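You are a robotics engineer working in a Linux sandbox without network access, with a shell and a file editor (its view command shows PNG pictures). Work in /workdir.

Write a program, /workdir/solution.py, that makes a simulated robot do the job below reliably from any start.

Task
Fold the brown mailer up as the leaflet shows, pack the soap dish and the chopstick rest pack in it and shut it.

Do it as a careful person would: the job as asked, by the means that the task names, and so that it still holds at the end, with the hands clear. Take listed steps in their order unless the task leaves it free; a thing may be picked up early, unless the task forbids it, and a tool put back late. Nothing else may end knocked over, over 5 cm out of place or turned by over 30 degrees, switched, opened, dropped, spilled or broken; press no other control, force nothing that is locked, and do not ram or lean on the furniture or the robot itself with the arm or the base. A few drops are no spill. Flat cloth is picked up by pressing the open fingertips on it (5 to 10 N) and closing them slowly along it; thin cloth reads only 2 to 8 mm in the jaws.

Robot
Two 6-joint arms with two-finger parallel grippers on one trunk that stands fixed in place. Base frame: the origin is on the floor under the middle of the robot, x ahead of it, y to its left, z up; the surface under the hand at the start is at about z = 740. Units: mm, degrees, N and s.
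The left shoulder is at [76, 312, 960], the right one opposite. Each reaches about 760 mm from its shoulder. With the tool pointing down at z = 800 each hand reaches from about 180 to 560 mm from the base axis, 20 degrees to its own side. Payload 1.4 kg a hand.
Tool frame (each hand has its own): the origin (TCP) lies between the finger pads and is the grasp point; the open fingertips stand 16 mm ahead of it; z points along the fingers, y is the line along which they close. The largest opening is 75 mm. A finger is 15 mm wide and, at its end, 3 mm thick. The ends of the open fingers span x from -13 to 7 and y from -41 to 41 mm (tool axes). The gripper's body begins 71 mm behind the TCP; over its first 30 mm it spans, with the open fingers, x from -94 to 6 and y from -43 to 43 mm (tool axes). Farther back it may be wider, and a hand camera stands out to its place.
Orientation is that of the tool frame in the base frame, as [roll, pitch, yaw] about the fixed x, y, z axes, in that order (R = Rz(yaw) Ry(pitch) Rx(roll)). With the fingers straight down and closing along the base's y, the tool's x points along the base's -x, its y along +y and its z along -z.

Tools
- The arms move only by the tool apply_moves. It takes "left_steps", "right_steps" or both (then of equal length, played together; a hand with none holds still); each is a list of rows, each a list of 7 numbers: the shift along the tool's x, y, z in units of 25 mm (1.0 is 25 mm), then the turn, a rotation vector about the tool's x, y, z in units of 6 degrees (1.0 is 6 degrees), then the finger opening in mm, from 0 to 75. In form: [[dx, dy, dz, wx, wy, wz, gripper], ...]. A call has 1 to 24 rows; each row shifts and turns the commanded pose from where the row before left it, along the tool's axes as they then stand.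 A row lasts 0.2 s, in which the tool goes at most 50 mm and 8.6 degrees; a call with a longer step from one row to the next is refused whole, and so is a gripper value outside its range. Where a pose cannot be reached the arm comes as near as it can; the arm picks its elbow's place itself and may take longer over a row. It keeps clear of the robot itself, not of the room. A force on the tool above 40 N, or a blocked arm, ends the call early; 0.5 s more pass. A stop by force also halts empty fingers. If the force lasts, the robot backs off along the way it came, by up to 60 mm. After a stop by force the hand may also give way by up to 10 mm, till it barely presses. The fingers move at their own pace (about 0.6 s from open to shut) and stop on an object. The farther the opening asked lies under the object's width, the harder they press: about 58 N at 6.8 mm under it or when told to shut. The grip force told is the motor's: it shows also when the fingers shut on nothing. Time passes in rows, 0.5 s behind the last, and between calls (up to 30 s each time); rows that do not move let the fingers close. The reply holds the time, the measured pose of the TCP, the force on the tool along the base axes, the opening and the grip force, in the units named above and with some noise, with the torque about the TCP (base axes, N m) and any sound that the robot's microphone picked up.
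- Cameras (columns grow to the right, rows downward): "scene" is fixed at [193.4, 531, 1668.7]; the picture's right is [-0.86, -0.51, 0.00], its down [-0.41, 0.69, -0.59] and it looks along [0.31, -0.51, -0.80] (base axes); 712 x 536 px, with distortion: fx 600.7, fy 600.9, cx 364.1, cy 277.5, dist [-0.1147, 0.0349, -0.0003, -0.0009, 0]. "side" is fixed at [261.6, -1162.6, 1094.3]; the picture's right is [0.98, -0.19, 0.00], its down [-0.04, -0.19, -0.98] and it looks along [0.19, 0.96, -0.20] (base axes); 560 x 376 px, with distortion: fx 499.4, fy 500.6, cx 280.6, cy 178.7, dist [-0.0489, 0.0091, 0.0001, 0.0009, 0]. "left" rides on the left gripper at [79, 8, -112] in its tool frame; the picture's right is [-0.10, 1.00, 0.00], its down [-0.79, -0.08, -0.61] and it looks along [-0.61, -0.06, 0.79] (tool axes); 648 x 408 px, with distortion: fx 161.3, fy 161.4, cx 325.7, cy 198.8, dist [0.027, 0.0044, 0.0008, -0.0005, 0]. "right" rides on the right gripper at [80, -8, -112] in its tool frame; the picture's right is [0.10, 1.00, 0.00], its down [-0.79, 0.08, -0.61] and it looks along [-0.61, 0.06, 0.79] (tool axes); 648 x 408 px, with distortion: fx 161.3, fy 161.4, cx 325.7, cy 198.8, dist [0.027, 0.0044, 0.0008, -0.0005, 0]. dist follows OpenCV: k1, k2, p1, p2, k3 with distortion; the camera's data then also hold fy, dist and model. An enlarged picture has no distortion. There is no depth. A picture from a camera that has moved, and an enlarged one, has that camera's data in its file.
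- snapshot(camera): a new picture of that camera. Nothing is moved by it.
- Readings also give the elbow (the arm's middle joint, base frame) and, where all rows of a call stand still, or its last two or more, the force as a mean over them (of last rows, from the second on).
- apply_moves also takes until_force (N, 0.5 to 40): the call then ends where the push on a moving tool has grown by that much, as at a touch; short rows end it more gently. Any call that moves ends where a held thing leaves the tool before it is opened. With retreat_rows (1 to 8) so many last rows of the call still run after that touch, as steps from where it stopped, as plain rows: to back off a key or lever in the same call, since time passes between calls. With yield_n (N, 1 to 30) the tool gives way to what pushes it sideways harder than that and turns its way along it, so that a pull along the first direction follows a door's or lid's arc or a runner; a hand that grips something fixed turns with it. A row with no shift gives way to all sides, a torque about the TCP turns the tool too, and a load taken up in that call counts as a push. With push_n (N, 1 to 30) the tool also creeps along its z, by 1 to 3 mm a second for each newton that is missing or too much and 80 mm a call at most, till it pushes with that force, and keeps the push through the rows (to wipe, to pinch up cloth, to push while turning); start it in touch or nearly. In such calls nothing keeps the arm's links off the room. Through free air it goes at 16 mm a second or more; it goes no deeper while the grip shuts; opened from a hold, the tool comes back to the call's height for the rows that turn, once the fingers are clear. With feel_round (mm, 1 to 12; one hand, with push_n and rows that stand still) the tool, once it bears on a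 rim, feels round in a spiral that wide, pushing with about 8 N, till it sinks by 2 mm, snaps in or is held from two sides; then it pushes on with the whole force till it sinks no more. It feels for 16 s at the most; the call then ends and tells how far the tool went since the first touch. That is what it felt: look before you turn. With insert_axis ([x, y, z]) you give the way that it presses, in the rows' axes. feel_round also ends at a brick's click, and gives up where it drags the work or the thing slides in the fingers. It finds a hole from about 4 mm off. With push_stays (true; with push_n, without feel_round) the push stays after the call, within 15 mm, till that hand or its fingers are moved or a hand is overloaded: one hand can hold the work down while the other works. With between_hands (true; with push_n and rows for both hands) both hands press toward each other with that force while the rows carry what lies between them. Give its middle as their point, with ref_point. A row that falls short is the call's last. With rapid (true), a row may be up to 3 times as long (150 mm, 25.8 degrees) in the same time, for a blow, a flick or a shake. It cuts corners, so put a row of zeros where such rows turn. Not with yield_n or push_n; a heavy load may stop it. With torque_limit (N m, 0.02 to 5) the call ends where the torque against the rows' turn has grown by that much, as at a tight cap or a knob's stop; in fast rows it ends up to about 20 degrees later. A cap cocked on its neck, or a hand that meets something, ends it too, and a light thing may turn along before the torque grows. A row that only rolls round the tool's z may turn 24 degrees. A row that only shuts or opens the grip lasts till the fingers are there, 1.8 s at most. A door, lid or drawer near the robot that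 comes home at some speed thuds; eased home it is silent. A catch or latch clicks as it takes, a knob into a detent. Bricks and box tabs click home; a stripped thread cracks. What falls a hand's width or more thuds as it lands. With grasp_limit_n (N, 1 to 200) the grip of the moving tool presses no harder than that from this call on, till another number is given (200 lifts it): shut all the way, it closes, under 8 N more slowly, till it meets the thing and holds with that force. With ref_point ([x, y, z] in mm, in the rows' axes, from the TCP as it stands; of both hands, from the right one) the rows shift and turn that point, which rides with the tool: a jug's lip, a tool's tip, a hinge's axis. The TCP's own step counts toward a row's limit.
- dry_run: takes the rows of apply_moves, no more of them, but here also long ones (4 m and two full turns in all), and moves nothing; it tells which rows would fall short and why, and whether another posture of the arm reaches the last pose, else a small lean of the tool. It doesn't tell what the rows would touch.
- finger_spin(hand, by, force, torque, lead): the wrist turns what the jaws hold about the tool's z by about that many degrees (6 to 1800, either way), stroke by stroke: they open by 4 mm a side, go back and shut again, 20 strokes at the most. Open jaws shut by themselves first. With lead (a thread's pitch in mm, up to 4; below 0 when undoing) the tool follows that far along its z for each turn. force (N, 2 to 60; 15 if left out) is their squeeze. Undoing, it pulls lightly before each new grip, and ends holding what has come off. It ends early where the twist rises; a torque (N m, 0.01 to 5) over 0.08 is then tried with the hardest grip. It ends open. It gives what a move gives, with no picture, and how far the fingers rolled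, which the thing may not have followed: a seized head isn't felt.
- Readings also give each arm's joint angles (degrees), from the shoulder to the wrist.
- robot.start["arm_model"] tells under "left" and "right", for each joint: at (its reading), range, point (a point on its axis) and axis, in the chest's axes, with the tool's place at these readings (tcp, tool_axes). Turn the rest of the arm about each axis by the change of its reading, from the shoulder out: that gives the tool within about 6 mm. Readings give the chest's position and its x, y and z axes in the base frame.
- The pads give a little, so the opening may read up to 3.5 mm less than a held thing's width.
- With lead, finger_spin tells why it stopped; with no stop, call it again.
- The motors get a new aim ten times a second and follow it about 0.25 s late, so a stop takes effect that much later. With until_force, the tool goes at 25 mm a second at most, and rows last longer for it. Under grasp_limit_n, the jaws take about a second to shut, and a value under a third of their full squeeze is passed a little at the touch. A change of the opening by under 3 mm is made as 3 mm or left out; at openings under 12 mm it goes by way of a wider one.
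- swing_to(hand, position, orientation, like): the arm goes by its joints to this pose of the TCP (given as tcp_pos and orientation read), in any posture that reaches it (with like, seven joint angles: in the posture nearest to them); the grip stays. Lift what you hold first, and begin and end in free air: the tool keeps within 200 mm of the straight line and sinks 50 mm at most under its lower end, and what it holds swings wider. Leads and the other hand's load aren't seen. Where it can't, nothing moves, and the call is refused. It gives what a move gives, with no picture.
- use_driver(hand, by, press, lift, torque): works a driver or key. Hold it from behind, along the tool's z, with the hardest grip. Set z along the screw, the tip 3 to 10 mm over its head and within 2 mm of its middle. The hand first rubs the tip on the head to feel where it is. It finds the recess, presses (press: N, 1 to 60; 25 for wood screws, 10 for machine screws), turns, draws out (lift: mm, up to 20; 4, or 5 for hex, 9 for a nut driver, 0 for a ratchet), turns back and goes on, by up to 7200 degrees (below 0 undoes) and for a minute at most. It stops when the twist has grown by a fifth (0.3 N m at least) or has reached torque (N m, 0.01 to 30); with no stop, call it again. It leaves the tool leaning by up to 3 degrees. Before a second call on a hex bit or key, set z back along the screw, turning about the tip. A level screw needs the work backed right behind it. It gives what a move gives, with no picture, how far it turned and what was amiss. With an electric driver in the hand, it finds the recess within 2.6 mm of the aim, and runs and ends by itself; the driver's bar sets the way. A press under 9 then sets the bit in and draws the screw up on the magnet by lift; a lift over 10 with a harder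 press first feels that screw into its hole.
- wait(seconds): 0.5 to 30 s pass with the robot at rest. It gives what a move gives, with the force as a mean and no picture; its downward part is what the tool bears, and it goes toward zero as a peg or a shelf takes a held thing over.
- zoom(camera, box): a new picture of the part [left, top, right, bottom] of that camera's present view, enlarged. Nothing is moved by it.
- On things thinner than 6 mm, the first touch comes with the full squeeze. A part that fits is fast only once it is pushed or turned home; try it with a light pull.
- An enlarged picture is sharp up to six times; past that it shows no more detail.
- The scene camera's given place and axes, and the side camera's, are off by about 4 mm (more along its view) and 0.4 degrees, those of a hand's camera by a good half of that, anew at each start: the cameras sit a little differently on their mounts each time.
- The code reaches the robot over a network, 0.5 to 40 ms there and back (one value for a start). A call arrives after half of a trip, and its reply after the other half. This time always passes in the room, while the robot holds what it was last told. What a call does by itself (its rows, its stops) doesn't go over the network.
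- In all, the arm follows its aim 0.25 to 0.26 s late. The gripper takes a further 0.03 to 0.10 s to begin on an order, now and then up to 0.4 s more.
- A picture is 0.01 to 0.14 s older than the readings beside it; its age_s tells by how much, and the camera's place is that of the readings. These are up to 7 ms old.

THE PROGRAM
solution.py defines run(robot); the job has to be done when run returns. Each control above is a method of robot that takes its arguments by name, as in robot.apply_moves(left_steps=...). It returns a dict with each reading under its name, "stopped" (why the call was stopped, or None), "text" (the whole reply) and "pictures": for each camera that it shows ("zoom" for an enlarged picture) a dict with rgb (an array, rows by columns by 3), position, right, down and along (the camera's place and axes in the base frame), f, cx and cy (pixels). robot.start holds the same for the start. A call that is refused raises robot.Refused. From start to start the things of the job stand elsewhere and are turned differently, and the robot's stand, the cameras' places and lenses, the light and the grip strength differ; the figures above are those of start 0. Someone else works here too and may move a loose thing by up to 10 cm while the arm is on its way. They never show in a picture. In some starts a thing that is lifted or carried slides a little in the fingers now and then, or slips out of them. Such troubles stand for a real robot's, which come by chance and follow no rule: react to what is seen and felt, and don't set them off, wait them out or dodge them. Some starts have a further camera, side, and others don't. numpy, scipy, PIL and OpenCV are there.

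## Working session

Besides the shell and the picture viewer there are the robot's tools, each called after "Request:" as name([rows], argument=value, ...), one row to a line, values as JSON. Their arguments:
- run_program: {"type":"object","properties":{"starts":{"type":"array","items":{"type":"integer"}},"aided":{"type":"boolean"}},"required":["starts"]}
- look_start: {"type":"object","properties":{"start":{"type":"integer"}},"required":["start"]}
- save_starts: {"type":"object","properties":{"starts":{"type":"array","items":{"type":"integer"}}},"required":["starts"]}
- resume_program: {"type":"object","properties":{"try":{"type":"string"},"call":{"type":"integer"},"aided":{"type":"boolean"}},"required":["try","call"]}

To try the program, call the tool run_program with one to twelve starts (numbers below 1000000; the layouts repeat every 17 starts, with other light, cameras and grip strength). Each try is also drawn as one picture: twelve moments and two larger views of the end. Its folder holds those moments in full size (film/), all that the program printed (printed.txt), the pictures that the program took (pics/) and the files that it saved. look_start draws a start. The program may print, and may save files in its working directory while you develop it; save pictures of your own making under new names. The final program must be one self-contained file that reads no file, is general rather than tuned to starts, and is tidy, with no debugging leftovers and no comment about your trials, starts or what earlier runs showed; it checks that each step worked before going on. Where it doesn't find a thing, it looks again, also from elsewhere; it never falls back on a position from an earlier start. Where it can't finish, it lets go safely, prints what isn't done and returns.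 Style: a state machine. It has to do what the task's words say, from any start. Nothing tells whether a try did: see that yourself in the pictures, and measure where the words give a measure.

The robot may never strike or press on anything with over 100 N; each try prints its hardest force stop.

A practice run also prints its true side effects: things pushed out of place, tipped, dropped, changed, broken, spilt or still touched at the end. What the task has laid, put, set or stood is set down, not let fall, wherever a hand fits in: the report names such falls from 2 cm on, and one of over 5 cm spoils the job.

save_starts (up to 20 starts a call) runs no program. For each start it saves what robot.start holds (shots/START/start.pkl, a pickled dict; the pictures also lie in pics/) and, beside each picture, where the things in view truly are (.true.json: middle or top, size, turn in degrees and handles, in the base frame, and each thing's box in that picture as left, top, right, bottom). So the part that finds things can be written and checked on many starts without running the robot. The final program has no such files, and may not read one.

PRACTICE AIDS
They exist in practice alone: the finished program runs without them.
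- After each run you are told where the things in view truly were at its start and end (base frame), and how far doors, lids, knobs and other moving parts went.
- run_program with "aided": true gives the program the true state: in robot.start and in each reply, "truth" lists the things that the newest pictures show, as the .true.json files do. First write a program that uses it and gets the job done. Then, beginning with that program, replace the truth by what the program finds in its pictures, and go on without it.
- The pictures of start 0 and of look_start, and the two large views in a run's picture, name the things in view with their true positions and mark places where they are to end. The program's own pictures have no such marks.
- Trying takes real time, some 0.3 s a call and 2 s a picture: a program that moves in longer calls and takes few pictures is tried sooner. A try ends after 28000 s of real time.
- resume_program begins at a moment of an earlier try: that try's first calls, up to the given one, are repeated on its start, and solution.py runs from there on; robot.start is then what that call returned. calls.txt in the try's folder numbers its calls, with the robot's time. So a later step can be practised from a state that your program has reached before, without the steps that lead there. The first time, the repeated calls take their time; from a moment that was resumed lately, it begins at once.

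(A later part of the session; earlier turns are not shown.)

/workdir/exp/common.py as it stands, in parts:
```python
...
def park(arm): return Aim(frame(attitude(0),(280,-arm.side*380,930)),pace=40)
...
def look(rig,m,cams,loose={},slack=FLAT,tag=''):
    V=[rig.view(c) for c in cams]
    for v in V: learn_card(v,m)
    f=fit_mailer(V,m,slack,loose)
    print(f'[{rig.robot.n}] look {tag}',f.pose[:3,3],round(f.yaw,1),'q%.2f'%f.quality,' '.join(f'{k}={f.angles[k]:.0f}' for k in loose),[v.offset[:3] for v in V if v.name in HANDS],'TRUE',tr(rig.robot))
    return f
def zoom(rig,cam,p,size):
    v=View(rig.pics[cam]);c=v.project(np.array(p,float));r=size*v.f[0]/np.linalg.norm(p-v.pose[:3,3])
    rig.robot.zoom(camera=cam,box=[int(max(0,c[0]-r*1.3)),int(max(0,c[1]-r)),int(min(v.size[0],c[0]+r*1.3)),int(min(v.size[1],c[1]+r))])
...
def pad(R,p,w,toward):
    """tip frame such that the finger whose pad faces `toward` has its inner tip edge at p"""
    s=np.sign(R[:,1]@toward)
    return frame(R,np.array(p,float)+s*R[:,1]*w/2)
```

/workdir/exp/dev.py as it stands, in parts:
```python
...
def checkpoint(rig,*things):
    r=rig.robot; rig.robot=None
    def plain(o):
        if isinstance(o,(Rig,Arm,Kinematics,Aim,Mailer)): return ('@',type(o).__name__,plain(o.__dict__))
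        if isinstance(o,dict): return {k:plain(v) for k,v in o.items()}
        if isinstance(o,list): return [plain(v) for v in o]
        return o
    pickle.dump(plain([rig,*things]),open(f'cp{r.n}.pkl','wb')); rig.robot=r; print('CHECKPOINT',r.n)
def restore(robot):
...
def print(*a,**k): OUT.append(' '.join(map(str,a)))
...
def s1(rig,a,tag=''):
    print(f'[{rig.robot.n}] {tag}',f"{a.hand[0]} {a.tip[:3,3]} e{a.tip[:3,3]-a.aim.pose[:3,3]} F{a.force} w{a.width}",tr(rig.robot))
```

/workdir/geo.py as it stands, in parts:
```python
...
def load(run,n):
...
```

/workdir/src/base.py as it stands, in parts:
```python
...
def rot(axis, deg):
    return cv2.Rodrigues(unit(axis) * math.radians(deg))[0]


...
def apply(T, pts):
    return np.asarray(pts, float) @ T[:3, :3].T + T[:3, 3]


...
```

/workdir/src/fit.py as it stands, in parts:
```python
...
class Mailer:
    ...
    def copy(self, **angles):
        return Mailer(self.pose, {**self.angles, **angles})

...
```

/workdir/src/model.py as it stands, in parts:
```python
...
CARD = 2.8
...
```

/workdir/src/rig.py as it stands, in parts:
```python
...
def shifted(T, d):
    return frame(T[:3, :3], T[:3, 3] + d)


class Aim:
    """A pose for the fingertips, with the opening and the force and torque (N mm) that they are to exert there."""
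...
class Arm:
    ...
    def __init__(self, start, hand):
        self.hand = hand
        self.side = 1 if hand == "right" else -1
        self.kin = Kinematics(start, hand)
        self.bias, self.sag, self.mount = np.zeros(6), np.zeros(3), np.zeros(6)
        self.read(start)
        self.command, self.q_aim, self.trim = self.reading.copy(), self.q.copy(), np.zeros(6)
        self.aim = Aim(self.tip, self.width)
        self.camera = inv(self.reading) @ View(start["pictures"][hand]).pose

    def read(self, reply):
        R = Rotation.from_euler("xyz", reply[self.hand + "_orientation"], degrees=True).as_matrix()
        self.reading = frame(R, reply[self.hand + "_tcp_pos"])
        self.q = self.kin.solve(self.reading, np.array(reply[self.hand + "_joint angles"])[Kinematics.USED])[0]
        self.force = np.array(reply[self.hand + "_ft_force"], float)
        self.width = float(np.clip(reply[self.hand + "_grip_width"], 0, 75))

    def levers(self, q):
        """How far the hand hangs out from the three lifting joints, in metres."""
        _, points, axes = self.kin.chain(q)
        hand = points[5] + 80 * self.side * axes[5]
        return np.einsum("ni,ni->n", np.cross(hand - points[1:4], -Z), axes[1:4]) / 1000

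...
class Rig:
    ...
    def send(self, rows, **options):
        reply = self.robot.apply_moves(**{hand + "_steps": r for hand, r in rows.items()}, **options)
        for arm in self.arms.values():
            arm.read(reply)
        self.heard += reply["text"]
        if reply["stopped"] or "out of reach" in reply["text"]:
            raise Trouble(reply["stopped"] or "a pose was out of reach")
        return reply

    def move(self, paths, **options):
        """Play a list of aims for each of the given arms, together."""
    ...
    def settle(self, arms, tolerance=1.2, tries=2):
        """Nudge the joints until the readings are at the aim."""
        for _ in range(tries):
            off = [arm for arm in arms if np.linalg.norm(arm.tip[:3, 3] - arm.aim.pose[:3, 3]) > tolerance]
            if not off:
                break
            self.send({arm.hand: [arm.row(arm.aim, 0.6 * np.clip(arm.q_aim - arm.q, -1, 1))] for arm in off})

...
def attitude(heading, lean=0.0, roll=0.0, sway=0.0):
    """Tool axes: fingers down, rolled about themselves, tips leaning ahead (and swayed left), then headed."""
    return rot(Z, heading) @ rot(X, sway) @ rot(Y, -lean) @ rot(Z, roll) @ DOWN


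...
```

```bash
cd /workdir && cat exp/dev.py exp/common.py exp/e9.py mk.py p show.py geo.py tools.py
```

```text
import pickle, os, traceback
np.set_printoptions(suppress=True,precision=1,linewidth=200)
class Counter:
    def __init__(s,robot,n=0): s._r=robot; s.n=n; s.start=robot.start; s.Refused=robot.Refused; s.truth={}; s.log=[]; s.t=0
    def __getattr__(s,name):
        f=getattr(s._r,name)
        def call(**kw):
            s.n+=1
            r=f(**kw)
            s.t=r.get('time',s.t)
            for t in r.get('truth') or []: s.truth[t['name']]=t
            s.log.append((s.n,name,kw,{k:v for k,v in r.items() if k!='pictures'}))
            for line in r['text'].split('\n'):
                if name=='apply_moves' and not line.startswith(('left_','right_','chest','time','stops so','left joints','right joints')): print('   !',s.n,line)
            return r
        return call
SHORT={'front wall':'front','back wall':'back','lid':'lid','tuck flap':'tuck'}
for a,b in (('right','R'),('left','L')):
    for c,d in (('front ear','front_ear'),('back ear','back_ear'),('outer wall','outer'),('wall top','top'),('inner wall','inner'),('lid wing','wing')): SHORT[a+' '+c]=d+b
def tr(robot):
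    T=robot.truth; robot.truth={}
    m=T.get('brown mailer')
    return (f"box {m['centre']} {m['yaw']} t{m['tilt']} " if m else '')+' '.join(f"{SHORT[k[13:]]}={t['now']:.1f}" for k,t in sorted(T.items()) if abs(t.get('now',0))>0.15)
def st(rig,tag=''):
    print(f'[{rig.robot.n} {rig.robot.t:.0f}s] {tag}',' | '.join(f"{a.hand[0]} {a.tip[:3,3]} e{a.tip[:3,3]-a.aim.pose[:3,3]} F{a.force}" for a in rig.arms.values()))
def checkpoint(rig,*things):
    r=rig.robot; rig.robot=None
    def plain(o):
        if isinstance(o,(Rig,Arm,Kinematics,Aim,Mailer)): return ('@',type(o).__name__,plain(o.__dict__))
        if isinstance(o,dict): return {k:plain(v) for k,v in o.items()}
        if isinstance(o,list): return [plain(v) for v in o]
        return o
    pickle.dump(plain([rig,*things]),open(f'cp{r.n}.pkl','wb')); rig.robot=r; print('CHECKPOINT',r.n)
def restore(robot):
    import base64
    def rich(o):
        if isinstance(o,tuple) and len(o)==3 and isinstance(o[0],str) and o[0]=='@':
            x=object.__new__(globals()[o[1]]); x.__dict__.update(rich(o[2])); x.__dict__.setdefault('torque',np.zeros(3)); return x
        if isinstance(o,dict): return {k:rich(v) for k,v in o.items()}
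        if isinstance(o,list): return [rich(v) for v in o]
        return o
    out=rich(pickle.loads(base64.b64decode(STATE))); out[0].robot=robot; robot.n=STATE_N
    return out
import builtins
OUT=[]
def print(*a,**k): OUT.append(' '.join(map(str,a)))
def run(robot):
    robot=Counter(robot);t=time.time()
    try: main(robot)
    except Exception as e: print('EXC',repr(e),[(f.name,f.lineno) for f in traceback.extract_tb(e.__traceback__)])
    pickle.dump(robot.log,open('log.pkl','wb'))
    open('out.txt','w').write('\n'.join(OUT)+'\n'); builtins.print('real',round(time.time()-t),OUT[-1][:200])
def s1(rig,a,tag=''):
    print(f'[{rig.robot.n}] {tag}',f"{a.hand[0]} {a.tip[:3,3]} e{a.tip[:3,3]-a.aim.pose[:3,3]} F{a.force} w{a.width}",tr(rig.robot))


FLAT=[15,15,.01,.01,.01,5]
def park(arm): return Aim(frame(attitude(0),(280,-arm.side*380,930)),pace=40)
def calib(rig):
    L,R=rig.arms['left'],rig.arms['right']
    V=[rig.view(c,p) for c,p in rig.robot.start['pictures'].items()]
    m=find_blank([v for v in V if v.name!='side'])
    for v in V: learn_card(v,m)
    m=fit_mailer(V,m,FLAT,{})
    c=apply(m.pose,(0,60,0));S=[]
    for k,(dx,dy,z,lean,roll,sway) in enumerate([(0,170,110,0,0,0),(-60,110,50,25,-45,10),(0,140,60,15,60,0),(30,150,40,20,10,40),(-40,130,60,10,100,0),(0,260,100,10,20,0)]):
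        P={}
        for a in (L,R):
            p=vec(np.clip(c[0],350,450)+dx,np.clip(c[1],-60,60)-a.side*dy,TABLE+z)
            P[a]=[Aim(frame(attitude(a.side*25,lean,a.side*roll,a.side*sway),p),0)]
        rig.move(P)
        for cam in list(HANDS)+(list(rig.fixed) if k==5 else []):
            v=rig.view(cam);learn_card(v,m);f=fit_mailer([v],m,[1e-3]*6,{},reaches=(24,24,18,14,10,10,7,5,4,3,3))
            if f.quality>.7: S.append((v,rig.arms[cam].q.copy() if cam in HANDS else None))
            else: print('bad',cam,f.quality)
    m=Mailer(rig.calibrate(S,m.pose))
    print('cal',rig.misfit,m.pose[:3,3],m.yaw,[(a.bias,a.sag,a.mount) for a in (L,R)],rig.fixed,tr(rig.robot))
    return m
def look(rig,m,cams,loose={},slack=FLAT,tag=''):
    V=[rig.view(c) for c in cams]
    for v in V: learn_card(v,m)
    f=fit_mailer(V,m,slack,loose)
    print(f'[{rig.robot.n}] look {tag}',f.pose[:3,3],round(f.yaw,1),'q%.2f'%f.quality,' '.join(f'{k}={f.angles[k]:.0f}' for k in loose),[v.offset[:3] for v in V if v.name in HANDS],'TRUE',tr(rig.robot))
    return f
def zoom(rig,cam,p,size):
    v=View(rig.pics[cam]);c=v.project(np.array(p,float));r=size*v.f[0]/np.linalg.norm(p-v.pose[:3,3])
    rig.robot.zoom(camera=cam,box=[int(max(0,c[0]-r*1.3)),int(max(0,c[1]-r)),int(min(v.size[0],c[0]+r*1.3)),int(min(v.size[1],c[1]+r))])
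def refind(rig,cams):
    V=[rig.view(c) for c in cams]
    m=find_blank(V)
    for v in V: learn_card(v,m)
    f=fit_mailer(V,m,FLAT,{})
    print(f'[{rig.robot.n}] refind',f.pose[:3,3],round(f.yaw,1),'q%.2f'%f.quality,'TRUE',tr(rig.robot))
    return f
DEPTH=ndimage.distance_transform_edt(RASTER>0)/2
def depth(uv):
    ij=np.round((np.asarray(uv)[:2]-RASTER_ORIGIN)*2).astype(int);return DEPTH[ij[1],ij[0]]
def drag2(rig,m,goal,N=5):
    C=frame(None,(0,60,0));turn=rotvec(goal[:3,:3]@m.pose[:3,:3].T)[2]
    poses=[blend(m.pose@C,goal@C,s)@inv(C) for s in np.linspace(0,1,13)]
    A={};Bq={};Cq={}
    for arm in rig.arms.values():
        d=m.pose[:3,:3].T@rot(Z,-turn/2)@(-arm.side*Y)
        uv=next(p for p in [vec(0,60,CARD+1)+r*d for r in range(160,60,-5)] if depth(p)>14)
        P=[frame(attitude(arm.side*25,10,0,arm.side*10),apply(B,uv)) for B in poses]
        A[arm]=[Aim(shifted(P[0],Z*30),0),Aim(P[0],pace=10),Aim(P[0],force=-N*Z)]
        Bq[arm]=[Aim(b,force=-N*Z+0.7*N*unit(b[:3,3]-a[:3,3])*min(1,.5+k/2)) for k,(a,b) in enumerate(zip(P,P[1:]))]
        Cq[arm]=[Aim(P[-1]),Aim(shifted(P[-1],Z*60))]
    rig.move(A);rig.move(Bq);st(rig,'drag');rig.move(Cq)
    return refind(rig,['scene','left','right'])
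def pad(R,p,w,toward):
    """tip frame such that the finger whose pad faces `toward` has its inner tip edge at p"""
    s=np.sign(R[:,1]@toward)
    return frame(R,np.array(p,float)+s*R[:,1]*w/2)
def pry(rig,arm,B,hinge,out,Lv,A,steps,N=20,G=11):
    o=B[:3,:3]@out;ax=np.cross(o,Z);h=apply(B,hinge)
    a=h+o*(Lv-69)+Z*(CARD+1)
    T=pad(rot(ax,-2.2)@A,a,75,o)
    def at(T,share,N,grip=None,M=0): return Aim(T,grip,-N*Z,np.cross((a-T[:3,3])*share,-N*Z)+M*ax,pace=4)
    rig.move({arm:[Aim(shifted(arm.aim.pose,Z*20),75),Aim(shifted(T,Z*20),75),Aim(shifted(T,5*Z),pace=10)]});rig.settle([arm]);s1(rig,arm,'hover')
    rig.move({arm:[at(T,0,0),at(T,.7,N)]});s1(rig,arm,'down')
    zoom(rig,'side',h+o*30,40)
    T=shifted(T,-3*o)
    rig.move({arm:[at(T,.7,N,0)]*5},grasp_limit_n=G)
    zoom(rig,'side',h+o*30,40);s1(rig,arm,'shut')
    a0=0
    for a1 in steps:
        rig.move({arm:[at(about(a-3*o,ax,t)@T,1,N,M=min(16*t,230)) for t in np.linspace(a0,a1,4)[1:]]});a0=a1
        zoom(rig,'side',h+o*30+Z*15,40);s1(rig,arm,f'a{a1}')
    x=arm.aim
    rig.move({arm:[Aim(x.pose,75,x.force,x.torque)]*3+[Aim(x.pose),Aim(shifted(x.pose,Z*20))]})
    zoom(rig,'side',h+o*30+Z*15,40);s1(rig,arm,f'free')
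def main(robot):
    rig,m=restore(robot);L,R=rig.arms['left'],rig.arms['right']
    rig.move({L:[Aim(L.aim.pose),Aim(shifted(L.aim.pose,Z*20)),park(L)]})
    pry(rig,R,m.pose,(45,-57.5,0),-Y,60,attitude(m.yaw+90,0,90,0),(5,12,22,32,42))
    checkpoint(rig,m)
import sys,base64,glob
s=''.join(open(f'src/{n}.py').read() for n in ('base','model','fit','rig'))+open('exp/dev.py').read()+open('exp/common.py').read()+open(f'exp/{sys.argv[1]}.py').read()
if len(sys.argv)>2:
    f=glob.glob(f'runs/{sys.argv[2]}*/cp{sys.argv[3]}.pkl')[0]
    s+=f"\nSTATE={base64.b64encode(open(f,'rb').read())!r}\nSTATE_N={sys.argv[3]}\n"
compile(s,'s','exec');open('solution.py','w').write(s)
#!/bin/bash
d=$(ls -d runs/${1}* | tail -1); echo $d; sed 's/ *$//' $d/out.txt | sed 's/  */ /g; s/\[ /[/g; s/array//g' | cut -c1-${2:-330}
#!/usr/bin/env python3
import sys,glob,os,re
from tools import sheet,cv2
# usage: show.py run|last pattern [from] [to] [cols] [scale]
a=sys.argv[1:]
d=sorted(glob.glob('runs/*'))[-1] if a[0]=='last' else glob.glob(f'runs/{a[0]}*')[0]
lo,hi=(int(a[2]),int(a[3])) if len(a)>3 else (1,9999)
fs=[f for f in sorted(glob.glob(d+'/pics/*.png')) if re.search(a[1],os.path.basename(f)) and lo<=int(os.path.basename(f).split('_')[0])<=hi]
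print([os.path.basename(f)[:-4] for f in fs])
sheet([cv2.imread(f)[...,::-1] for f in fs],int(a[4]) if len(a)>4 else 3,scale=float(a[5]) if len(a)>5 else 1,labels=[os.path.basename(f)[:-4] for f in fs])
from tools import *
from scipy.spatial import ConvexHull
def cyl(a,b,r,n=10):
    a,b=np.array(a,float),np.array(b,float);d=unit(b-a);e=unit(np.cross(d,X if abs(d[0])<.8 else Y));f=np.cross(d,e)
    return np.array([p+r*(e*math.cos(t)+f*math.sin(t)) for p in (a,b) for t in np.arange(n)*2*math.pi/n])
def arm_parts(kin,q,grip,side):
    T,P,A=kin.chain(q);out={}
    for k,h in enumerate(hand_hulls(grip)): out[f'h{k}']=apply(T,h)
    Rc=rot(Y,-38);c=vec(80,-8*side,-112)
    out['cam']=apply(T,np.array([(x,y,z) for x in(-10,10) for y in(-10,10) for z in(-21,0)])@Rc.T+c)
    out['stalk']=apply(T,cyl((-20,0,-124),c+Rc@vec(0,0,-13),6,4))
    out['motor']=cyl(P[4]+A[4]*8,P[4]-A[4]*48,33)
    j=P[4]+A[4]*((P[5]-P[4])@A[4])
    out['link']=cyl(P[3],P[3]+(j-P[3])*.6,33)
    out['j4']=cyl(P[3]-35*A[3],P[3]+35*A[3],30)
    d=unit(P[3]-P[2]);n=np.cross(d,A[2])
    out['fore']=cyl(P[2]+60*d+45*n,P[3],30)
    out['upper']=cyl(P[1],P[2],36)
    return out
def draw_parts(im,view,parts,s=1,col=(0,255,255)):
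    for h in parts.values():
        px=(view.project(h)+.5)*s-.5
        cv2.polylines(im,[cv2.convexHull((px*16).astype(np.int32))],True,col,1,cv2.LINE_AA,4)

import base64
def gap(a,b):
    ca,cb=a.mean(0),b.mean(0);far=np.linalg.norm(ca-cb)-np.linalg.norm(a-ca,axis=1).max()-np.linalg.norm(b-cb,axis=1).max()
    if far>80: return far
    D=(a[:,None]-b[None]).reshape(-1,3)
    w=optimize.nnls(np.vstack([D.T,np.full(len(D),100.)]),vec(0,0,0,100),maxiter=5000)[0]
    return float(np.linalg.norm(D.T@w/w.sum()))
def nearest(A,B):
    d=min((gap(a,b),i,j) for i,a in A.items() for j,b in B.items());return (round(d[0],1),d[1],d[2])
SLAB={'slab':np.array([(x,y,z) for x in(-60,160) for y in(-430,430) for z in(785,845)],float)}
def load(run,n):
    import __main__
    def rich(o):
        if isinstance(o,tuple) and len(o)==3 and isinstance(o[0],str) and o[0]=='@':
            x=object.__new__(globals()[o[1]]); x.__dict__.update(rich(o[2])); return x
        if isinstance(o,dict): return {k:rich(v) for k,v in o.items()}
        if isinstance(o,list): return [rich(v) for v in o]
        return o
    return rich(pickle.load(open(glob.glob(f'/workdir/runs/{run}*/cp{n}.pkl')[0],'rb')))
def posed(arm,aim,cmd=False):
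    p=aim.pose[:3,3];b=math.degrees(math.atan2(p[1]+300*arm.side,p[0]-60))
    q,room=arm.kin.solve(aim.pose@inv(TIP),vec(b,30,100,50,90,b))
    if cmd:
        _,P,A=arm.kin.chain(q);q=q+GIVE*np.einsum("ni,ni->n",np.cross(p-P,aim.force),A)/1000
        room=min(room,float(np.min(np.minimum(q-arm.kin.range[:,0],arm.kin.range[:,1]-q))))
    return arm_parts(arm.kin,q,aim.grip or 0,arm.side),q,room
def panels(m):
    return {n:apply(T,[(u,v,z) for u,v in PANELS[n][3] for z in(0,CARD)]) for n,T in zip(NAMES,m.frames())}
def check(aims,m=None,tag=''):
    C={a:posed(a,x,True) for a,x in aims.items()};Rl={a:posed(a,x)[0] for a,x in aims.items()};s=tag
    for a,(p,q,room) in C.items():
        low=min((h[:,2].min()-TABLE,k) for k,h in Rl[a].items() if k not in('h0','h4'))
        s+=f' | {a.hand[0]} room {room:.0f} slab {nearest(p,SLAB)[0]:.0f} low {low[0]:.0f}{low[1]}'
        if m:
            for k,h in panels(m).items():
                d=nearest(Rl[a],{k:h})
                if d[0]<12: s+=f' {k}:{d[0]:.0f}{d[1]}'
    if len(C)==2: s+=f' | arms {nearest(*[c[0] for c in C.values()])} real {nearest(*Rl.values())[0]}'
    print(s);return list(Rl.values())
def render(parts,m,eye=(-.5,-1,.6),size=380,span=520):
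    d=-unit(eye);r=unit(np.cross(d,Z));dn=np.cross(d,r);c=m.pose[:3,3]+Z*90
    im=np.full((size,size,3),(90,130,105),np.uint8);zb=np.full((size,size),1e9);yy,xx=np.mgrid[:size,:size]
    for P,col in [(panels(m),(215,170,110))]+[(p,k) for p,k in zip(parts,((120,120,200),(200,110,110)))]:
        for h in P.values():
            L=(h-c)@np.array([r,dn,d]).T*size/span+(size/2,size/2,0);H=ConvexHull(L,qhull_options='QJ')
            for f,e in zip(H.simplices,H.equations):
                if e[2]>-.02: continue
                mk=np.zeros((size,size),np.uint8);cv2.fillConvexPoly(mk,(L[f,:2]*16).astype(np.int32),1,8,4);i=np.nonzero(mk)
                z=np.clip(-(e[0]*i[1]+e[1]*i[0]+e[3])/e[2],L[f,2].min(),L[f,2].max());o=z<zb[i];i=(i[0][o],i[1][o])
                zb[i]=z[o];im[i]=np.array(col)*(.6+.4*(e[:3]@unit((-.4,-.6,-.7))))
    return im
def pad(R,p,w,toward): return frame(R,np.array(p,float)+np.sign(R[:,1]@toward)*R[:,1]*w/2)
_s=FakeRobot(12).start;L,R=Arm(_s,'left'),Arm(_s,'right')
import sys,pickle,json,glob
exec(open('/workdir/src/base.py').read()); exec(open('/workdir/src/model.py').read())
exec(open('/workdir/src/fit.py').read())
exec(open('/workdir/src/rig.py').read())
np.set_printoptions(suppress=True,precision=1,linewidth=200)
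def draw(view,B,angles,s=1,col=(255,0,255)):
    im=cv2.resize(view.rgb,None,fx=s,fy=s,interpolation=cv2.INTER_CUBIC)
    F=panel_frames(angles)
    for n,(par,pt,ax,ol) in PANELS.items():
      for o in [ol]+(SLOTS if n=='floor' else []):
        o=np.array([(u,v,CARD) for u,v in o]);o=np.vstack([np.linspace(a,b,12) for a,b in zip(o,np.roll(o,-1,0))])
        L=apply(inv(view.pose)@B@F[n],o);px=(view.pixels(L)+.5)*s-.5
        for a,b,za,zb in zip(px[:-1],px[1:],L[:-1,2],L[1:,2]):
            if min(za,zb)>5 and np.abs([a,b]).max()<4000: cv2.line(im,tuple((a*16).astype(int)),tuple((b*16).astype(int)),col,1,cv2.LINE_AA,4)
    return im
def sheet(ims,cols,path='/workdir/pics/m.png',scale=1,labels=None):
    ims=[cv2.resize(i,None,fx=scale,fy=scale,interpolation=cv2.INTER_AREA) if scale!=1 else i.copy() for i in ims]
    h=max(i.shape[0] for i in ims);w=max(i.shape[1] for i in ims);rows=-(-len(ims)//cols)
    W=np.zeros((h*rows,w*cols,3),np.uint8)
    for k,i in enumerate(ims):
        if labels:
            cv2.putText(i,str(labels[k]),(3,14),0,.5,(0,0,0),3);cv2.putText(i,str(labels[k]),(3,14),0,.5,(255,255,0),1)
        W[k//cols*h:k//cols*h+i.shape[0],k%cols*w:k%cols*w+i.shape[1]]=i
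    cv2.imwrite(path,W[...,::-1])
def read_pose(r,h):
    return frame(Rotation.from_euler('xyz',r[h+'_orientation'],degrees=True).as_matrix(),r[h+'_tcp_pos'])
class FakeRobot:
    def __init__(s,n): s.start=pickle.load(open(f'/workdir/shots/{n}/start.pkl','rb'))
def truth(n):
    T={}
    for f in glob.glob(f'/workdir/shots/{n}/pics/*.true.json'):
        for t in json.load(open(f))['things']: T[t['name']]=t
    return T
```

View /workdir/start0/pics/000_scene.png

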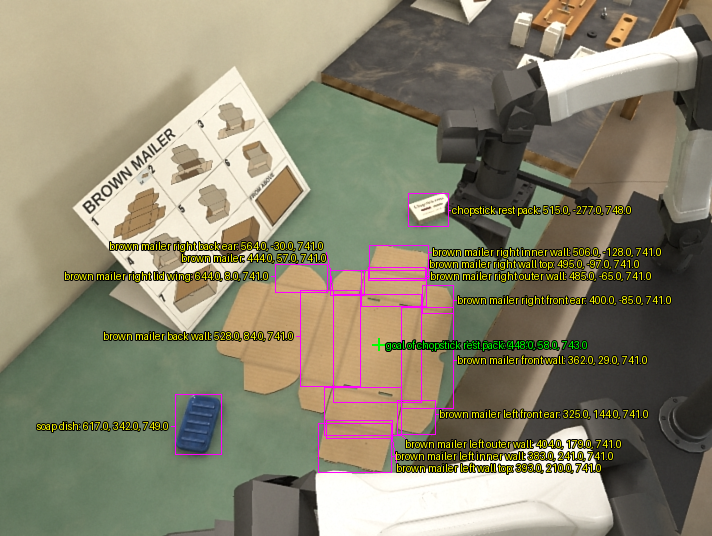

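```bash
cd /workdir && ls; ls pics | head -50; ls runs; cat shots/0/pics/*scene.true.json | head -c 3500
```

```text
a.py
exp
geo.py
mk.py
p
pics
rect.py
runs
shots
show.py
solution.py
src
start0
t2.py
t3.py
tools.py
truthtab.py
m.png
m0.png
m1.png
m2.png
r.png
002_start0
003_start0
004_start12
005_start12
006_start12
007_start12
008_start12
009_start12
010_start12
011_start12
012_start12
013_start12
014_start12
015_start12
016_start12
017_start12
018_start12
019_start12
020_start12
021_start12
022_start12
{"time_s": 0.0, "things": [{"name": "brown mailer", "centre": [444.0, 57.0, 741.0], "size": [196.0, 115.0, 3.0], "yaw": -72.0, "tilt": 0, "foot_top_z": [740.0, 743.0], "box": [333, 294, 421, 402]}, {"name": "soap dish", "centre": [617.0, 342.0, 749.0], "size": [94.0, 54.0, 18.0], "yaw": -66.0, "tilt": 0, "foot_top_z": [740.0, 757.0], "box": [175, 394, 221, 454]}, {"name": "brown mailer inside", "top": [448.0, 58.0, 743.0], "size": [152.0, 88.0], "yaw": -72.0}, {"name": "chopstick rest pack", "centre": [515.0, -277.0, 748.0], "size": [85.0, 48.0, 17.0], "yaw": -124.0, "tilt": 0, "foot_top_z": [740.0, 757.0], "box": [408, 193, 448, 226]}, {"name": "brown mailer right front ear", "centre": [400.0, -85.0, 741.0], "handles": [[410.0, -103.0, 741.0]], "moves": "turns", "axis": [-0.95, -0.31, 0.0], "pivot": [390.0, -61.0, 741.0], "now": -0.0, "shut_open": [90.0, 0.0], "box": [422, 285, 453, 313]}, {"name": "brown mailer front wall", "centre": [362.0, 29.0, 741.0], "moves": "turns", "axis": [-0.31, 0.95, 0.0], "pivot": [390.0, 39.0, 741.0], "now": 0.0, "shut_open": [90.0, 0.0], "box": [401, 307, 453, 408]}, {"name": "brown mailer right outer wall", "centre": [485.0, -65.0, 741.0], "moves": "turns", "axis": [-0.95, -0.31, 0.0], "pivot": [475.0, -37.0, 741.0], "now": -0.0, "shut_open":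 [90.0, 0.0], "box": [361, 270, 426, 306]}, {"name": "brown mailer right wall top", "centre": [495.0, -97.0, 741.0], "moves": "turns", "axis": [-0.95, -0.31, 0.0], "pivot": [494.0, -94.0, 741.0], "now": 0.0, "shut_open": [90.0, 0.0], "box": [368, 267, 425, 280]}, {"name": "brown mailer right inner wall", "centre": [506.0, -128.0, 741.0], "handles": [[512.0, -149.0, 741.0]], "moves": "turns", "axis": [-0.95, -0.31, 0.0], "pivot": [496.0, -100.0, 741.0], "now": 0.0, "shut_open": [90.0, 0.0], "box": [369, 245, 428, 278]}, {"name": "brown mailer left front ear", "centre": [325.0, 144.0, 741.0], "handles": [[322.0, 164.0, 741.0]], "moves": "turns", "axis": [0.95, 0.31, 0.0], "pivot": [331.0, 119.0, 741.0], "now": -0.0, "shut_open": [90.0, 0.0], "box": [397, 400, 435, 434]}, {"name": "brown mailer right back ear", "centre": [564.0, -30.0, 741.0], "handles": [[567.0, -51.0, 741.0]], "moves": "turns", "axis": [-0.95, -0.31, 0.0], "pivot": [558.0, -6.0, 741.0], "now": 0.0, "shut_open": [90.0, 0.0], "box": [330, 270, 364, 295]}, {"name": "brown mailer back wall", "centre": [528.0, 84.0, 741.0], "moves": "turns", "axis": [0.31, -0.95, 0.0], "pivot": [499.0, 75.0, 741.0], "now": -0.0, "shut_open": [90.0, 0.0], "box": [300, 290, 360, 386]}, {"name": "brown mailer left outer wall", "centre": [404.0, 179.0, 741.0], "moves": "turns", "axis": [0.95, 0.31, 0.0], "pivot": [413.0, 150.0, 741.0], "now": -0.0, "shut_open": [90.0, 0.0], "box": [324, 387, 401, 435]}, {"name": "brown mailer left inner wall", "centre": [383.0, 241.0, 741.0], "handles": [[376.0, 262.0, 741.0]], "moves": "turns", "axis": [0.95, 0.31, 0.0], "pivot": [392.0, 213.0, 741.0], "now": 0.0, "shut_open": [90.0, 0.0], "box": [318, 423, 391, 472]}, {"name": "brown mailer left wall top", "centre": [393.0, 210.0, 741.0], "moves":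 "turns", "axis": [0.95, 0.31, 0.0], "pivot": [395.0, 207.0, 741.0], "now": 0.0, "shut_open": [90.0, 0.0], "box": [326, 420, 392, 438]}, {"name": "brown mailer right lid wing", "centre": [644.0, 8.0, 741.0], "handles": [[662.0, -8.0, 741.0]], "moves": "turns", "axis": [-0.95, -0.31, 0.0], "pivot": [635.0, 28.0, 741.0], "now": 0.0, "shut_open": [90.0, 0.0], "box": [275, 264, 327, 292]}]}
```

```bash
cd /workdir && cat >> exp/common.py <<'EOF'
def peek(rig,p,size=60,cam='side'):
    rig.pics=getattr(rig,'pics',None) or {c:{k:(v if k!='rgb' else np.zeros(v.shape[:2]+(0,),np.uint8)) for k,v in rig.robot.snapshot(camera=c)['pictures'][c].items()} for c in rig.fixed}
    zoom(rig,cam,p,size)
def lever(rig,arm,B,hinge,out,r,th0,A,stops,flat=False,N=24,G=16,yield_=230):
    o=B[:3,:3]@out;ax=np.cross(o,Z);h=apply(B,hinge)
    d=69-r*math.cos(math.radians(th0));e=r*math.sin(math.radians(th0))
    a=h-o*d+Z*(CARD+1)
    def at(phi,w,N,grip,M=0,share=1):
        T=pad(rot(ax,phi)@A,a+3*Z*math.sin(math.radians(max(phi,0))),w,o)
        return Aim(T,grip,-N*Z,np.cross((a-T[:3,3])*share,-N*Z)+M*ax,pace=4)
    T=at(-2.2,75,0,75).pose
    rig.move({arm:[Aim(shifted(T,Z*(e+20)),75),Aim(shifted(T,5*Z),pace=10)]});rig.settle([arm])
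    rig.move({arm:[at(-2.2,75,0,75),at(-2.2,75,N,75,share=.7)]});s1(rig,arm,'down')
    rig.move({arm:[at(-2.2,69,N,58,share=.7)]*4},grasp_limit_n=G);s1(rig,arm,'shut')
    def width(phi):
        p=math.radians(phi);return d*math.cos(p)+math.sqrt(max(0,r*r-(e+d*math.sin(p))**2))
    p0=0
    for p1 in stops:
        rig.move({arm:[at(p,width(p),N,max(width(p)-8,d*math.cos(math.radians(p))+3),M=yield_*min(p/14,1+p/60)) for p in np.arange(p0+5,p1+.1,5)]});p0=p1
        peek(rig,h+Z*30);s1(rig,arm,f'phi{p1} w{width(p1):.0f}')
    w=width(p1)
    if flat:
        w1=d*math.cos(math.radians(p1))+3
        rig.move({arm:[at(p1,x,N,max(x-4,w1),M=yield_*1.5) for x in np.linspace(w,w1,8)]});w=w1
        peek(rig,h+Z*30);s1(rig,arm,f'flat')
    rig.move({arm:[at(p1,x,N*.7,x) for x in np.linspace(w,75,5)]+[at(p1,75,0,75)]})
    rig.move({arm:[Aim(shifted(arm.aim.pose,Z*70))]})
    peek(rig,h+Z*30);s1(rig,arm,f'free')
EOF
cat > exp/e10.py <<'EOF'
def now(rig,name):
    r=rig.robot.snapshot(camera='scene');rig.robot.truth={}
    return next(t['now'] for t in r['truth'] if t['name']=='brown mailer '+name)
def main(robot):
    rig,m=restore(robot);L,R=rig.arms['left'],rig.arms['right']
    rig.move({L:[park(L)]})
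    A=attitude(m.yaw+180)
    lever(rig,R,m.pose,(35,-57.5,0),-Y,60,0,A,(25,50))
    th=now(rig,'front wall');m=look(rig,m.copy(front=th),['scene','side'],{'front':5})
    checkpoint(rig,m)
    if th>15: lever(rig,R,m.pose,(35,-57.5,0),-Y,60,th,A,(20,40),True)
    th=now(rig,'front wall');m=look(rig,m.copy(front=th),['scene','side'],{'front':5})
    checkpoint(rig,m)
EOF
python3 mk.py e10 006 20
```

```text
(no output)
```

Request:
resume_program(try="006_start12", call=20, aided=true)

```text
start 12: the program ran to its end; ended at 43 s after 19 calls; force stops 0; side effects: none; picture: runs/023_start12/film.png
truly, at the start (base frame, mm): brown mailer middle [384.0, -7.0, 741.0], turned -128.0 degrees; soap dish middle [530.0, 313.0, 749.0], turned 112.0 degrees; brown mailer inside top [387.0, -9.0, 743.0], turned -128.0 degrees; chopstick rest pack middle [433.0, -319.0, 748.0], turned 134.0 degrees; brown mailer right back ear middle [379.0, -155.0, 741.0], turned to 0.0 degrees (shut 90.0, open 0.0); brown mailer right outer wall middle [306.0, -109.0, 741.0], turned to -0.0 degrees (shut 90.0, open 0.0); brown mailer right wall top middle [285.0, -135.0, 741.0], turned to 0.0 degrees (shut 90.0, open 0.0); brown mailer right inner wall middle [265.0, -161.0, 741.0], turned to 0.0 degrees (shut 90.0, open 0.0); brown mailer right lid wing middle [456.0, -200.0, 741.0], turned to 0.0 degrees (shut 90.0, open 0.0); brown mailer back wall middle [453.0, -60.0, 741.0], turned to -0.0 degrees (shut 90.0, open 0.0); brown mailer right front ear middle [242.0, -50.0, 741.0], turned to -0.0 degrees (shut 90.0, open 0.0); brown mailer lid middle [521.0, -113.0, 741.0], turned to -0.0 degrees (shut 90.0, open 0.0); brown mailer front wall middle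 [315.0, 46.0, 741.0], turned to 0.0 degrees (shut 90.0, open 0.0); brown mailer tuck flap middle [587.0, -163.0, 741.0], turned to -0.0 degrees (shut 90.0, open 0.0); brown mailer left back ear middle [526.0, 36.0, 741.0], turned to 0.0 degrees (shut 90.0, open 0.0); brown mailer left lid wing middle [589.0, -27.0, 741.0], turned to 0.0 degrees (shut 90.0, open 0.0)
truly, at the end (base frame, mm): brown mailer middle [383.0, -6.0, 742.0], turned -128.0 degrees; soap dish middle [530.0, 313.0, 749.0], turned 112.0 degrees; brown mailer inside top [386.0, -9.0, 743.0], turned -128.0 degrees; chopstick rest pack middle [433.0, -319.0, 748.0], turned 134.0 degrees; brown mailer front wall middle [314.0, 47.0, 746.0], turned to 9.3 degrees (shut 90.0, open 0.0); brown mailer right front ear middle [241.0, -49.0, 746.0], turned to 0.0 degrees (shut 90.0, open 0.0); brown mailer right outer wall middle [304.0, -108.0, 742.0], turned to 0.1 degrees (shut 90.0, open 0.0); brown mailer right wall top middle [284.0, -135.0, 742.0], turned to -0.0 degrees (shut 90.0, open 0.0); brown mailer back wall middle [452.0, -60.0, 742.0], turned to -0.0 degrees (shut 90.0, open 0.0); brown mailer left front ear middle [388.0, 141.0, 746.0], turned to 0.0 degrees (shut 90.0, open 0.0); brown mailer right back ear middle [378.0, -154.0, 742.0], turned to 0.0 degrees (shut 90.0, open 0.0); brown mailer left outer wall middle [461.0, 96.0, 742.0], turned to 0.0 degrees (shut 90.0, open 0.0); brown mailer right inner wall middle [264.0, -161.0, 742.0], turned to -0.0 degrees (shut 90.0, open 0.0); brown mailer left wall top middle [482.0, 122.0, 742.0], turned to -0.0 degrees (shut 90.0, open 0.0); brown mailer left back ear middle [525.0, 37.0, 742.0], turned to 0.0 degrees (shut 90.0, open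 0.0); brown mailer lid middle [520.0, -112.0, 742.0], turned to 0.0 degrees (shut 90.0, open 0.0)
truly, parts that move: brown mailer right back ear turns from 90 (shut) to 0 (open) degrees: 0 at the start, 0 to 0 on the way, 0 at the end; brown mailer right outer wall turns from 90 (shut) to 0 (open) degrees: -0 at the start, -0 to 0.1 on the way, 0.1 at the end; brown mailer right wall top turns from 90 (shut) to 0 (open) degrees: 0 at the start, 0 to 0 on the way, -0 at the end; brown mailer right inner wall turns from 90 (shut) to 0 (open) degrees: 0 at the start, 0 to 0 on the way, -0 at the end; brown mailer right lid wing turns from 90 (shut) to 0 (open) degrees: 0 at the start, 0 to 0 on the way, 0 at the end; brown mailer back wall turns from 90 (shut) to 0 (open) degrees: -0 at the start, -0 to -0 on the way, -0 at the end; brown mailer right front ear turns from 90 (shut) to 0 (open) degrees: -0 at the start, -0 to -0 on the way, 0 at the end; brown mailer lid turns from 90 (shut) to 0 (open) degrees: -0 at the start, -0 to -0 on the way, 0 at the end
real 21 CHECKPOINT 39
```

```bash
cd /workdir && ./p && ./show.py last zoom 0 999 4 0.5
```

```text
runs/023_start12
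[25] down r [288.3 20.2 741.5] e[-3.7 -0.5 -0.9] F[2.9 3.1 25.2] w74.9 box [384.0, -7.0, 741.0] -128.0 t0
[26] shut r [291.8 20.2 742.2] e[-2.6 1.3 -0.3] F[-1.5 0.6 22.9] w68.6 box [382.0, -6.0, 741.0] -128.0 t0
[28] phi25 w68 r [295.8 17.2 756.7] e[-1.5 0.6 -2.7] F[-0.2 -1. 21.4] w59.1 box [383.0, -6.0, 742.0] -128.0 t0 front=9.3
[30] phi50 w65 r [304. 11.7 768.1] e[-1.1 1. -3.1] F[0.5 -0.6 16.9] w58.7 box [383.0, -6.0, 742.0] -128.0 t0 front=9.3
[33] free r [302.9 14.6 847.3] e[0.2 2. 2.5] F[4.6 1.8 -0.2] w74.9 box [383.0, -6.0, 742.0] -128.0 t0 front=9.3
[36] look [380.3 -3.5 740. ] -127.6 q0.92 front=9 [] TRUE box [383.0, -6.0, 742.0] -128.0 t0 front=9.3
CHECKPOINT 36
[39] look [380.3 -3.5 740. ] -127.6 q0.92 front=9 [] TRUE box [383.0, -6.0, 742.0] -128.0 t0 front=9.3
CHECKPOINT 39
['035_zoom', '037_zoom', '041_zoom']
```

View /workdir/pics/m.png

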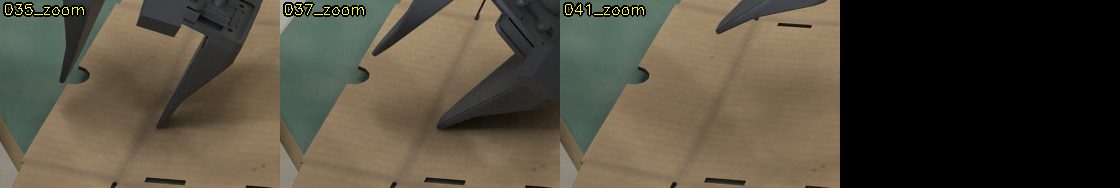

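```bash
cd /workdir && cat >> exp/common.py <<'EOF'
def now(rig,name):
    r=rig.robot.snapshot(camera='scene');rig.robot.truth={}
    return next(t['now'] for t in r['truth'] if t['name']=='brown mailer '+name)
EOF
cat > exp/e10.py <<'EOF'
def main(robot):
    rig,m=restore(robot);L,R=rig.arms['left'],rig.arms['right']
    A=attitude(m.yaw+180)
    lever(rig,R,m.pose,(35,-57.5,0),-Y,60,9,A,(25,50))
    th=now(rig,'front wall');m=look(rig,m.copy(front=th),['scene','side'],{'front':5})
    checkpoint(rig,m)
    if th>15: lever(rig,R,m.pose,(35,-57.5,0),-Y,60,th,A,(20,40),True)
    th=now(rig,'front wall');m=look(rig,m.copy(front=th),['scene','side'],{'front':5})
    checkpoint(rig,m)
EOF
python3 mk.py e10 023 39
```

```text
(no output)
```

Request:
resume_program(try="023_start12", call=39, aided=true)

```text
start 12: the program ran to its end; ended at 54 s after 8 calls; force stops 1, the hardest at 40 N; side effects: none; picture: runs/024_start12/film.png
truly, at the start (base frame, mm): brown mailer middle [384.0, -7.0, 741.0], turned -128.0 degrees; soap dish middle [530.0, 313.0, 749.0], turned 112.0 degrees; brown mailer inside top [387.0, -9.0, 743.0], turned -128.0 degrees; chopstick rest pack middle [433.0, -319.0, 748.0], turned 134.0 degrees; brown mailer right back ear middle [379.0, -155.0, 741.0], turned to 0.0 degrees (shut 90.0, open 0.0); brown mailer right outer wall middle [306.0, -109.0, 741.0], turned to -0.0 degrees (shut 90.0, open 0.0); brown mailer right wall top middle [285.0, -135.0, 741.0], turned to 0.0 degrees (shut 90.0, open 0.0); brown mailer right inner wall middle [265.0, -161.0, 741.0], turned to 0.0 degrees (shut 90.0, open 0.0); brown mailer right lid wing middle [456.0, -200.0, 741.0], turned to 0.0 degrees (shut 90.0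, open 0.0); brown mailer back wall middle [453.0, -60.0, 741.0], turned to -0.0 degrees (shut 90.0, open 0.0); brown mailer right front ear middle [242.0, -50.0, 741.0], turned to -0.0 degrees (shut 90.0, open 0.0); brown mailer lid middle [521.0, -113.0, 741.0], turned to -0.0 degrees (shut 90.0, open 0.0); brown mailer front wall middle [315.0, 46.0, 741.0], turned to 0.0 degrees (shut 90.0, open 0.0); brown mailer tuck flap middle [587.0, -163.0, 741.0], turned to -0.0 degrees (shut 90.0, open 0.0); brown mailer left back ear middle [526.0, 36.0, 741.0], turned to 0.0 degrees (shut 90.0, open 0.0); brown mailer left lid wing middle [589.0, -27.0, 741.0], turned to 0.0 degrees (shut 90.0, open 0.0)
truly, at the end (base frame, mm): brown mailer middle [384.0, -7.0, 742.0], turned -128.0 degrees; soap dish middle [530.0, 313.0, 749.0], turned 112.0 degrees; brown mailer inside top [387.0, -9.0, 743.0], turned -128.0 degrees; chopstick rest pack middle [433.0, -319.0, 748.0], turned 134.0 degrees; brown mailer front wall middle [316.0, 45.0, 750.0], turned to 15.8 degrees (shut 90.0, open 0.0); brown mailer right front ear middle [243.0, -51.0, 749.0], turned to 0.0 degrees (shut 90.0, open 0.0); brown mailer right outer wall middle [306.0, -109.0, 742.0], turned to 0.0 degrees (shut 90.0, open 0.0); brown mailer right wall top middle [285.0, -135.0, 742.0], turned to -0.0 degrees (shut 90.0, open 0.0); brown mailer left front ear middle [390.0, 140.0, 749.0], turned to 0.0 degrees (shut 90.0, open 0.0); brown mailer back wall middle [453.0, -60.0, 742.0], turned to -0.0 degrees (shut 90.0, open 0.0); brown mailer right inner wall middle [265.0, -161.0, 742.0], turned to -0.0 degrees (shut 90.0, open 0.0); brown mailer left outer wall middle [462.0, 95.0, 742.0], turned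 to 0.2 degrees (shut 90.0, open 0.0); brown mailer right back ear middle [379.0, -155.0, 742.0], turned to 0.0 degrees (shut 90.0, open 0.0); brown mailer left wall top middle [483.0, 121.0, 742.0], turned to -0.0 degrees (shut 90.0, open 0.0); brown mailer left back ear middle [526.0, 36.0, 742.0], turned to 0.0 degrees (shut 90.0, open 0.0); brown mailer left inner wall middle [502.0, 147.0, 742.0], turned to -0.0 degrees (shut 90.0, open 0.0)
truly, parts that move: brown mailer right back ear turns from 90 (shut) to 0 (open) degrees: 0 at the start, 0 to 0 on the way, 0 at the end; brown mailer right outer wall turns from 90 (shut) to 0 (open) degrees: -0 at the start, -0 to 0.1 on the way, 0 at the end; brown mailer right wall top turns from 90 (shut) to 0 (open) degrees: 0 at the start, 0 to 0 on the way, -0 at the end; brown mailer right inner wall turns from 90 (shut) to 0 (open) degrees: 0 at the start, 0 to 0 on the way, -0 at the end; brown mailer right lid wing turns from 90 (shut) to 0 (open) degrees: 0 at the start, 0 to 0 on the way, 0 at the end; brown mailer back wall turns from 90 (shut) to 0 (open) degrees: -0 at the start, -0 to -0 on the way, -0 at the end; brown mailer right front ear turns from 90 (shut) to 0 (open) degrees: -0 at the start, -0 to -0 on the way, 0 at the end; brown mailer lid turns from 90 (shut) to 0 (open) degrees: -0 at the start, -0 to -0 on the way, 0 at the end
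real 10 EXC Trouble('stopped in row 1 (right hand): the force on the tool passed its limit at 40 N (the readings are from after the stop); the commanded pose is now the measured one') [('run', 775), ('main',
```

```bash
cd /workdir && ./p && ./show.py last zoom 0 999 4 0.5
```

```text
runs/024_start12
[43] down r [286.7 18.9 741. ] e[-4.7 -1.8 -1.3] F[2.1 3.1 24.6] w74.9 box [383.0, -6.0, 741.0] -128.0 t0 front=9.3
[44] shut r [290.5 18.8 742.1] e[-3.3 -0.2 -0.4] F[-0.4 0.9 22.9] w68.6 box [381.0, -5.0, 742.0] -128.0 t0 front=9.3
[46] phi25 w67 r [292.8 17.2 757.9] e[-4.2 0.7 -1.4] F[3.8 1. 21. ] w61.4 box [383.0, -6.0, 741.0] -128.0 t0 front=38.6
 ! 47 stopped in row 1 (right hand): the force on the tool passed its limit at 40 N (the readings are from after the stop); the commanded pose is now the measured one
EXC Trouble('stopped in row 1 (right hand): the force on the tool passed its limit at 40 N (the readings are from after the stop); the commanded pose is now the measured one') [('run', 775), ('main', 875), ('lever', 859), ('move', 610), ('send', 600)]
['057_zoom']
```

View /workdir/pics/m.png

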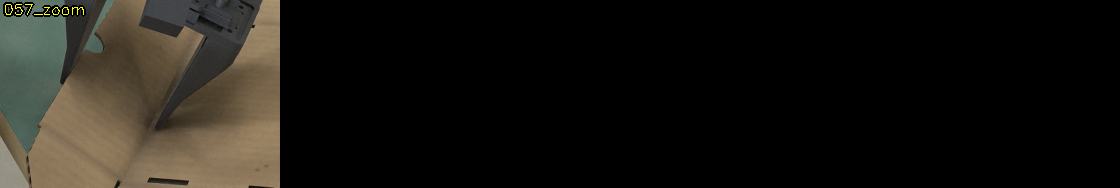

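```bash
cd /workdir && python3 -c "
import pickle,numpy as np
np.set_printoptions(suppress=True,precision=2,linewidth=200)
L=pickle.load(open('runs/024_start12/log.pkl','rb'))
for n,name,kw,r in L[-3:]:
    if name=='apply_moves': print(n,np.array(kw['right_steps']))
    print(r['time'],r.get('right_tcp_pos'),r.get('right_ft_force'),r.get('right_wrist_torque'),r.get('right_grip_width'),r.get('right_grasp_force'))
print(r['text'])
for n,name,kw,r in L: print(n,r.get('right_grip_width'),r.get('right_grasp_force'))
"
```

```text
45 [[-0.01 -0.03 -0.24 -0.64 -0.07 -0.05 60.82]
 [-0.05 -0.04 -0.16 -0.58 -0.07 -0.04 60.82]
 [-0.08 -0.13 -0.13 -0.74 -0.09 -0.05 60.56]
 [ 0.02 -0.14 -0.02 -0.74 -0.03 -0.04 60.21]
 [-0.02 -0.14 -0.09 -0.73 -0.08 -0.06 59.79]
 [-0.05 -0.16 -0.1  -0.7  -0.11 -0.07 59.29]]
52.8 [302.7, 13.3, 770.5] [3.8, 1.0, 21.0] [-0.48, -0.54, 0.05] 61.4 6.7Traceback (most recent call last):
  File "<string>", line 7, in <module>
    print(r['time'],r.get('right_tcp_pos'),r.get('right_ft_force'),r.get('right_wrist_torque'),r.get('right_grip_width'),r.get('right_grasp_force'))
          ~^^^^^^^^
KeyError: 'time'
```

```bash
cd /workdir && python3 -c "
import pickle,numpy as np
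np.set_printoptions(suppress=True,precision=2,linewidth=200)
L=pickle.load(open('runs/024_start12/log.pkl','rb'))
n,name,kw,r=L[-1]
print(np.array(kw['right_steps'])[:2])
print([l for l in r['text'].split('\n') if not l.startswith('left')])
for n,name,kw,r in L: print(n,r.get('right_grip_width'),r.get('right_grasp_force'))
"
```

```text
[[-0.05 -0.17 -0.09 -0.7  -0.12 -0.09 58.72]
 [-0.06 -0.18 -0.08 -0.7  -0.12 -0.11 58.08]]
['time: 53.5', 'right_tcp_pos: [299.9, 13.7, 775.6]', 'right_orientation: [151.1, 0.6, -125.3]', 'right_ft_force: [0.8, -0.2, 0.6]', 'right_wrist_torque: [0.0, 0.04, -0.03]', 'right_grip_width: 58.4', 'right_grasp_force: 0.1', 'right_joint angles: [42.4, 53.9, 0.0, 78.3, 53.9, 61.7, -14.0]', 'right_elbow: [232.2, -142.0, 1115.1]', "right joints allow a turn about the tool's z of: [130.0, -100.0]", 'chest position: [-0.0, -0.0, 960.1]', 'chest axes: [[1.0, 0.0, 0.0], [0.0, 1.0, 0.0], [0.0, 0.0, 1.0]]', 'stops so far: 1, the hardest at 40 N', 'stopped in row 1 (right hand): the force on the tool passed its limit at 40 N (the readings are from after the stop); the commanded pose is now the measured one']
40 74.9 0.1
41 74.9 0.0
42 74.9 0.1
43 74.9 0.1
44 68.6 11.8
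45 61.4 6.7
46 None None
47 58.4 0.1
```

```bash
cd /workdir && python3 - <<'EOF'
s=open('src/rig.py').read()
s=s.replace('''        self.command, self.q_aim, self.trim = self.reading.copy(), self.q.copy(), np.zeros(6)
        self.aim = Aim(self.tip, self.width)
        self.camera''','''        self.rest()
        self.camera''')
s=s.replace('''    def levers(self, q):''','''    def rest(self):
        """Take the measured pose as the commanded one, as the robot does after a stop."""
        self.command, self.q_aim, self.trim = self.reading.copy(), self.q.copy(), np.zeros(6)
        self.aim = Aim(self.tip, self.width)

    def levers(self, q):''')
s=s.replace('''            arm.read(reply)
        self.heard''','''            arm.read(reply)
            if "now the measured one" in reply["text"]:
                arm.rest()
        self.heard''')
open('src/rig.py','w').write(s)
s=open('mk.py').read()
s=s.replace("STATE_N={sys.argv[3]}","STATE_N={sys.argv[-1]}")
open('mk.py','w').write(s)
EOF
cat > exp/e10.py <<'EOF'
def main(robot):
    rig,m=restore(robot);L,R=rig.arms['left'],rig.arms['right']
    for a in (L,R): a.read(robot.start);a.rest()
    A=attitude(m.yaw+180)
    rig.move({R:[Aim(shifted(R.aim.pose,Z*40),75)]})
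    for stops,flat in (((20,40),False),((5,),True),((20,),True),((35,),True),((50,),True)):
        th=now(rig,'front wall');m=look(rig,m.copy(front=th),['scene','side'],{'front':5})
        checkpoint(rig,m)
        lever(rig,R,m.pose,(35,-57.5,0),-Y,60,min(th,45),A,stops,flat,N=16,G=12)
    th=now(rig,'front wall');m=look(rig,m.copy(front=th),['scene','side'],{'front':5})
    checkpoint(rig,m)
EOF
python3 mk.py e10 023 39 47
```

```text
(no output)
```

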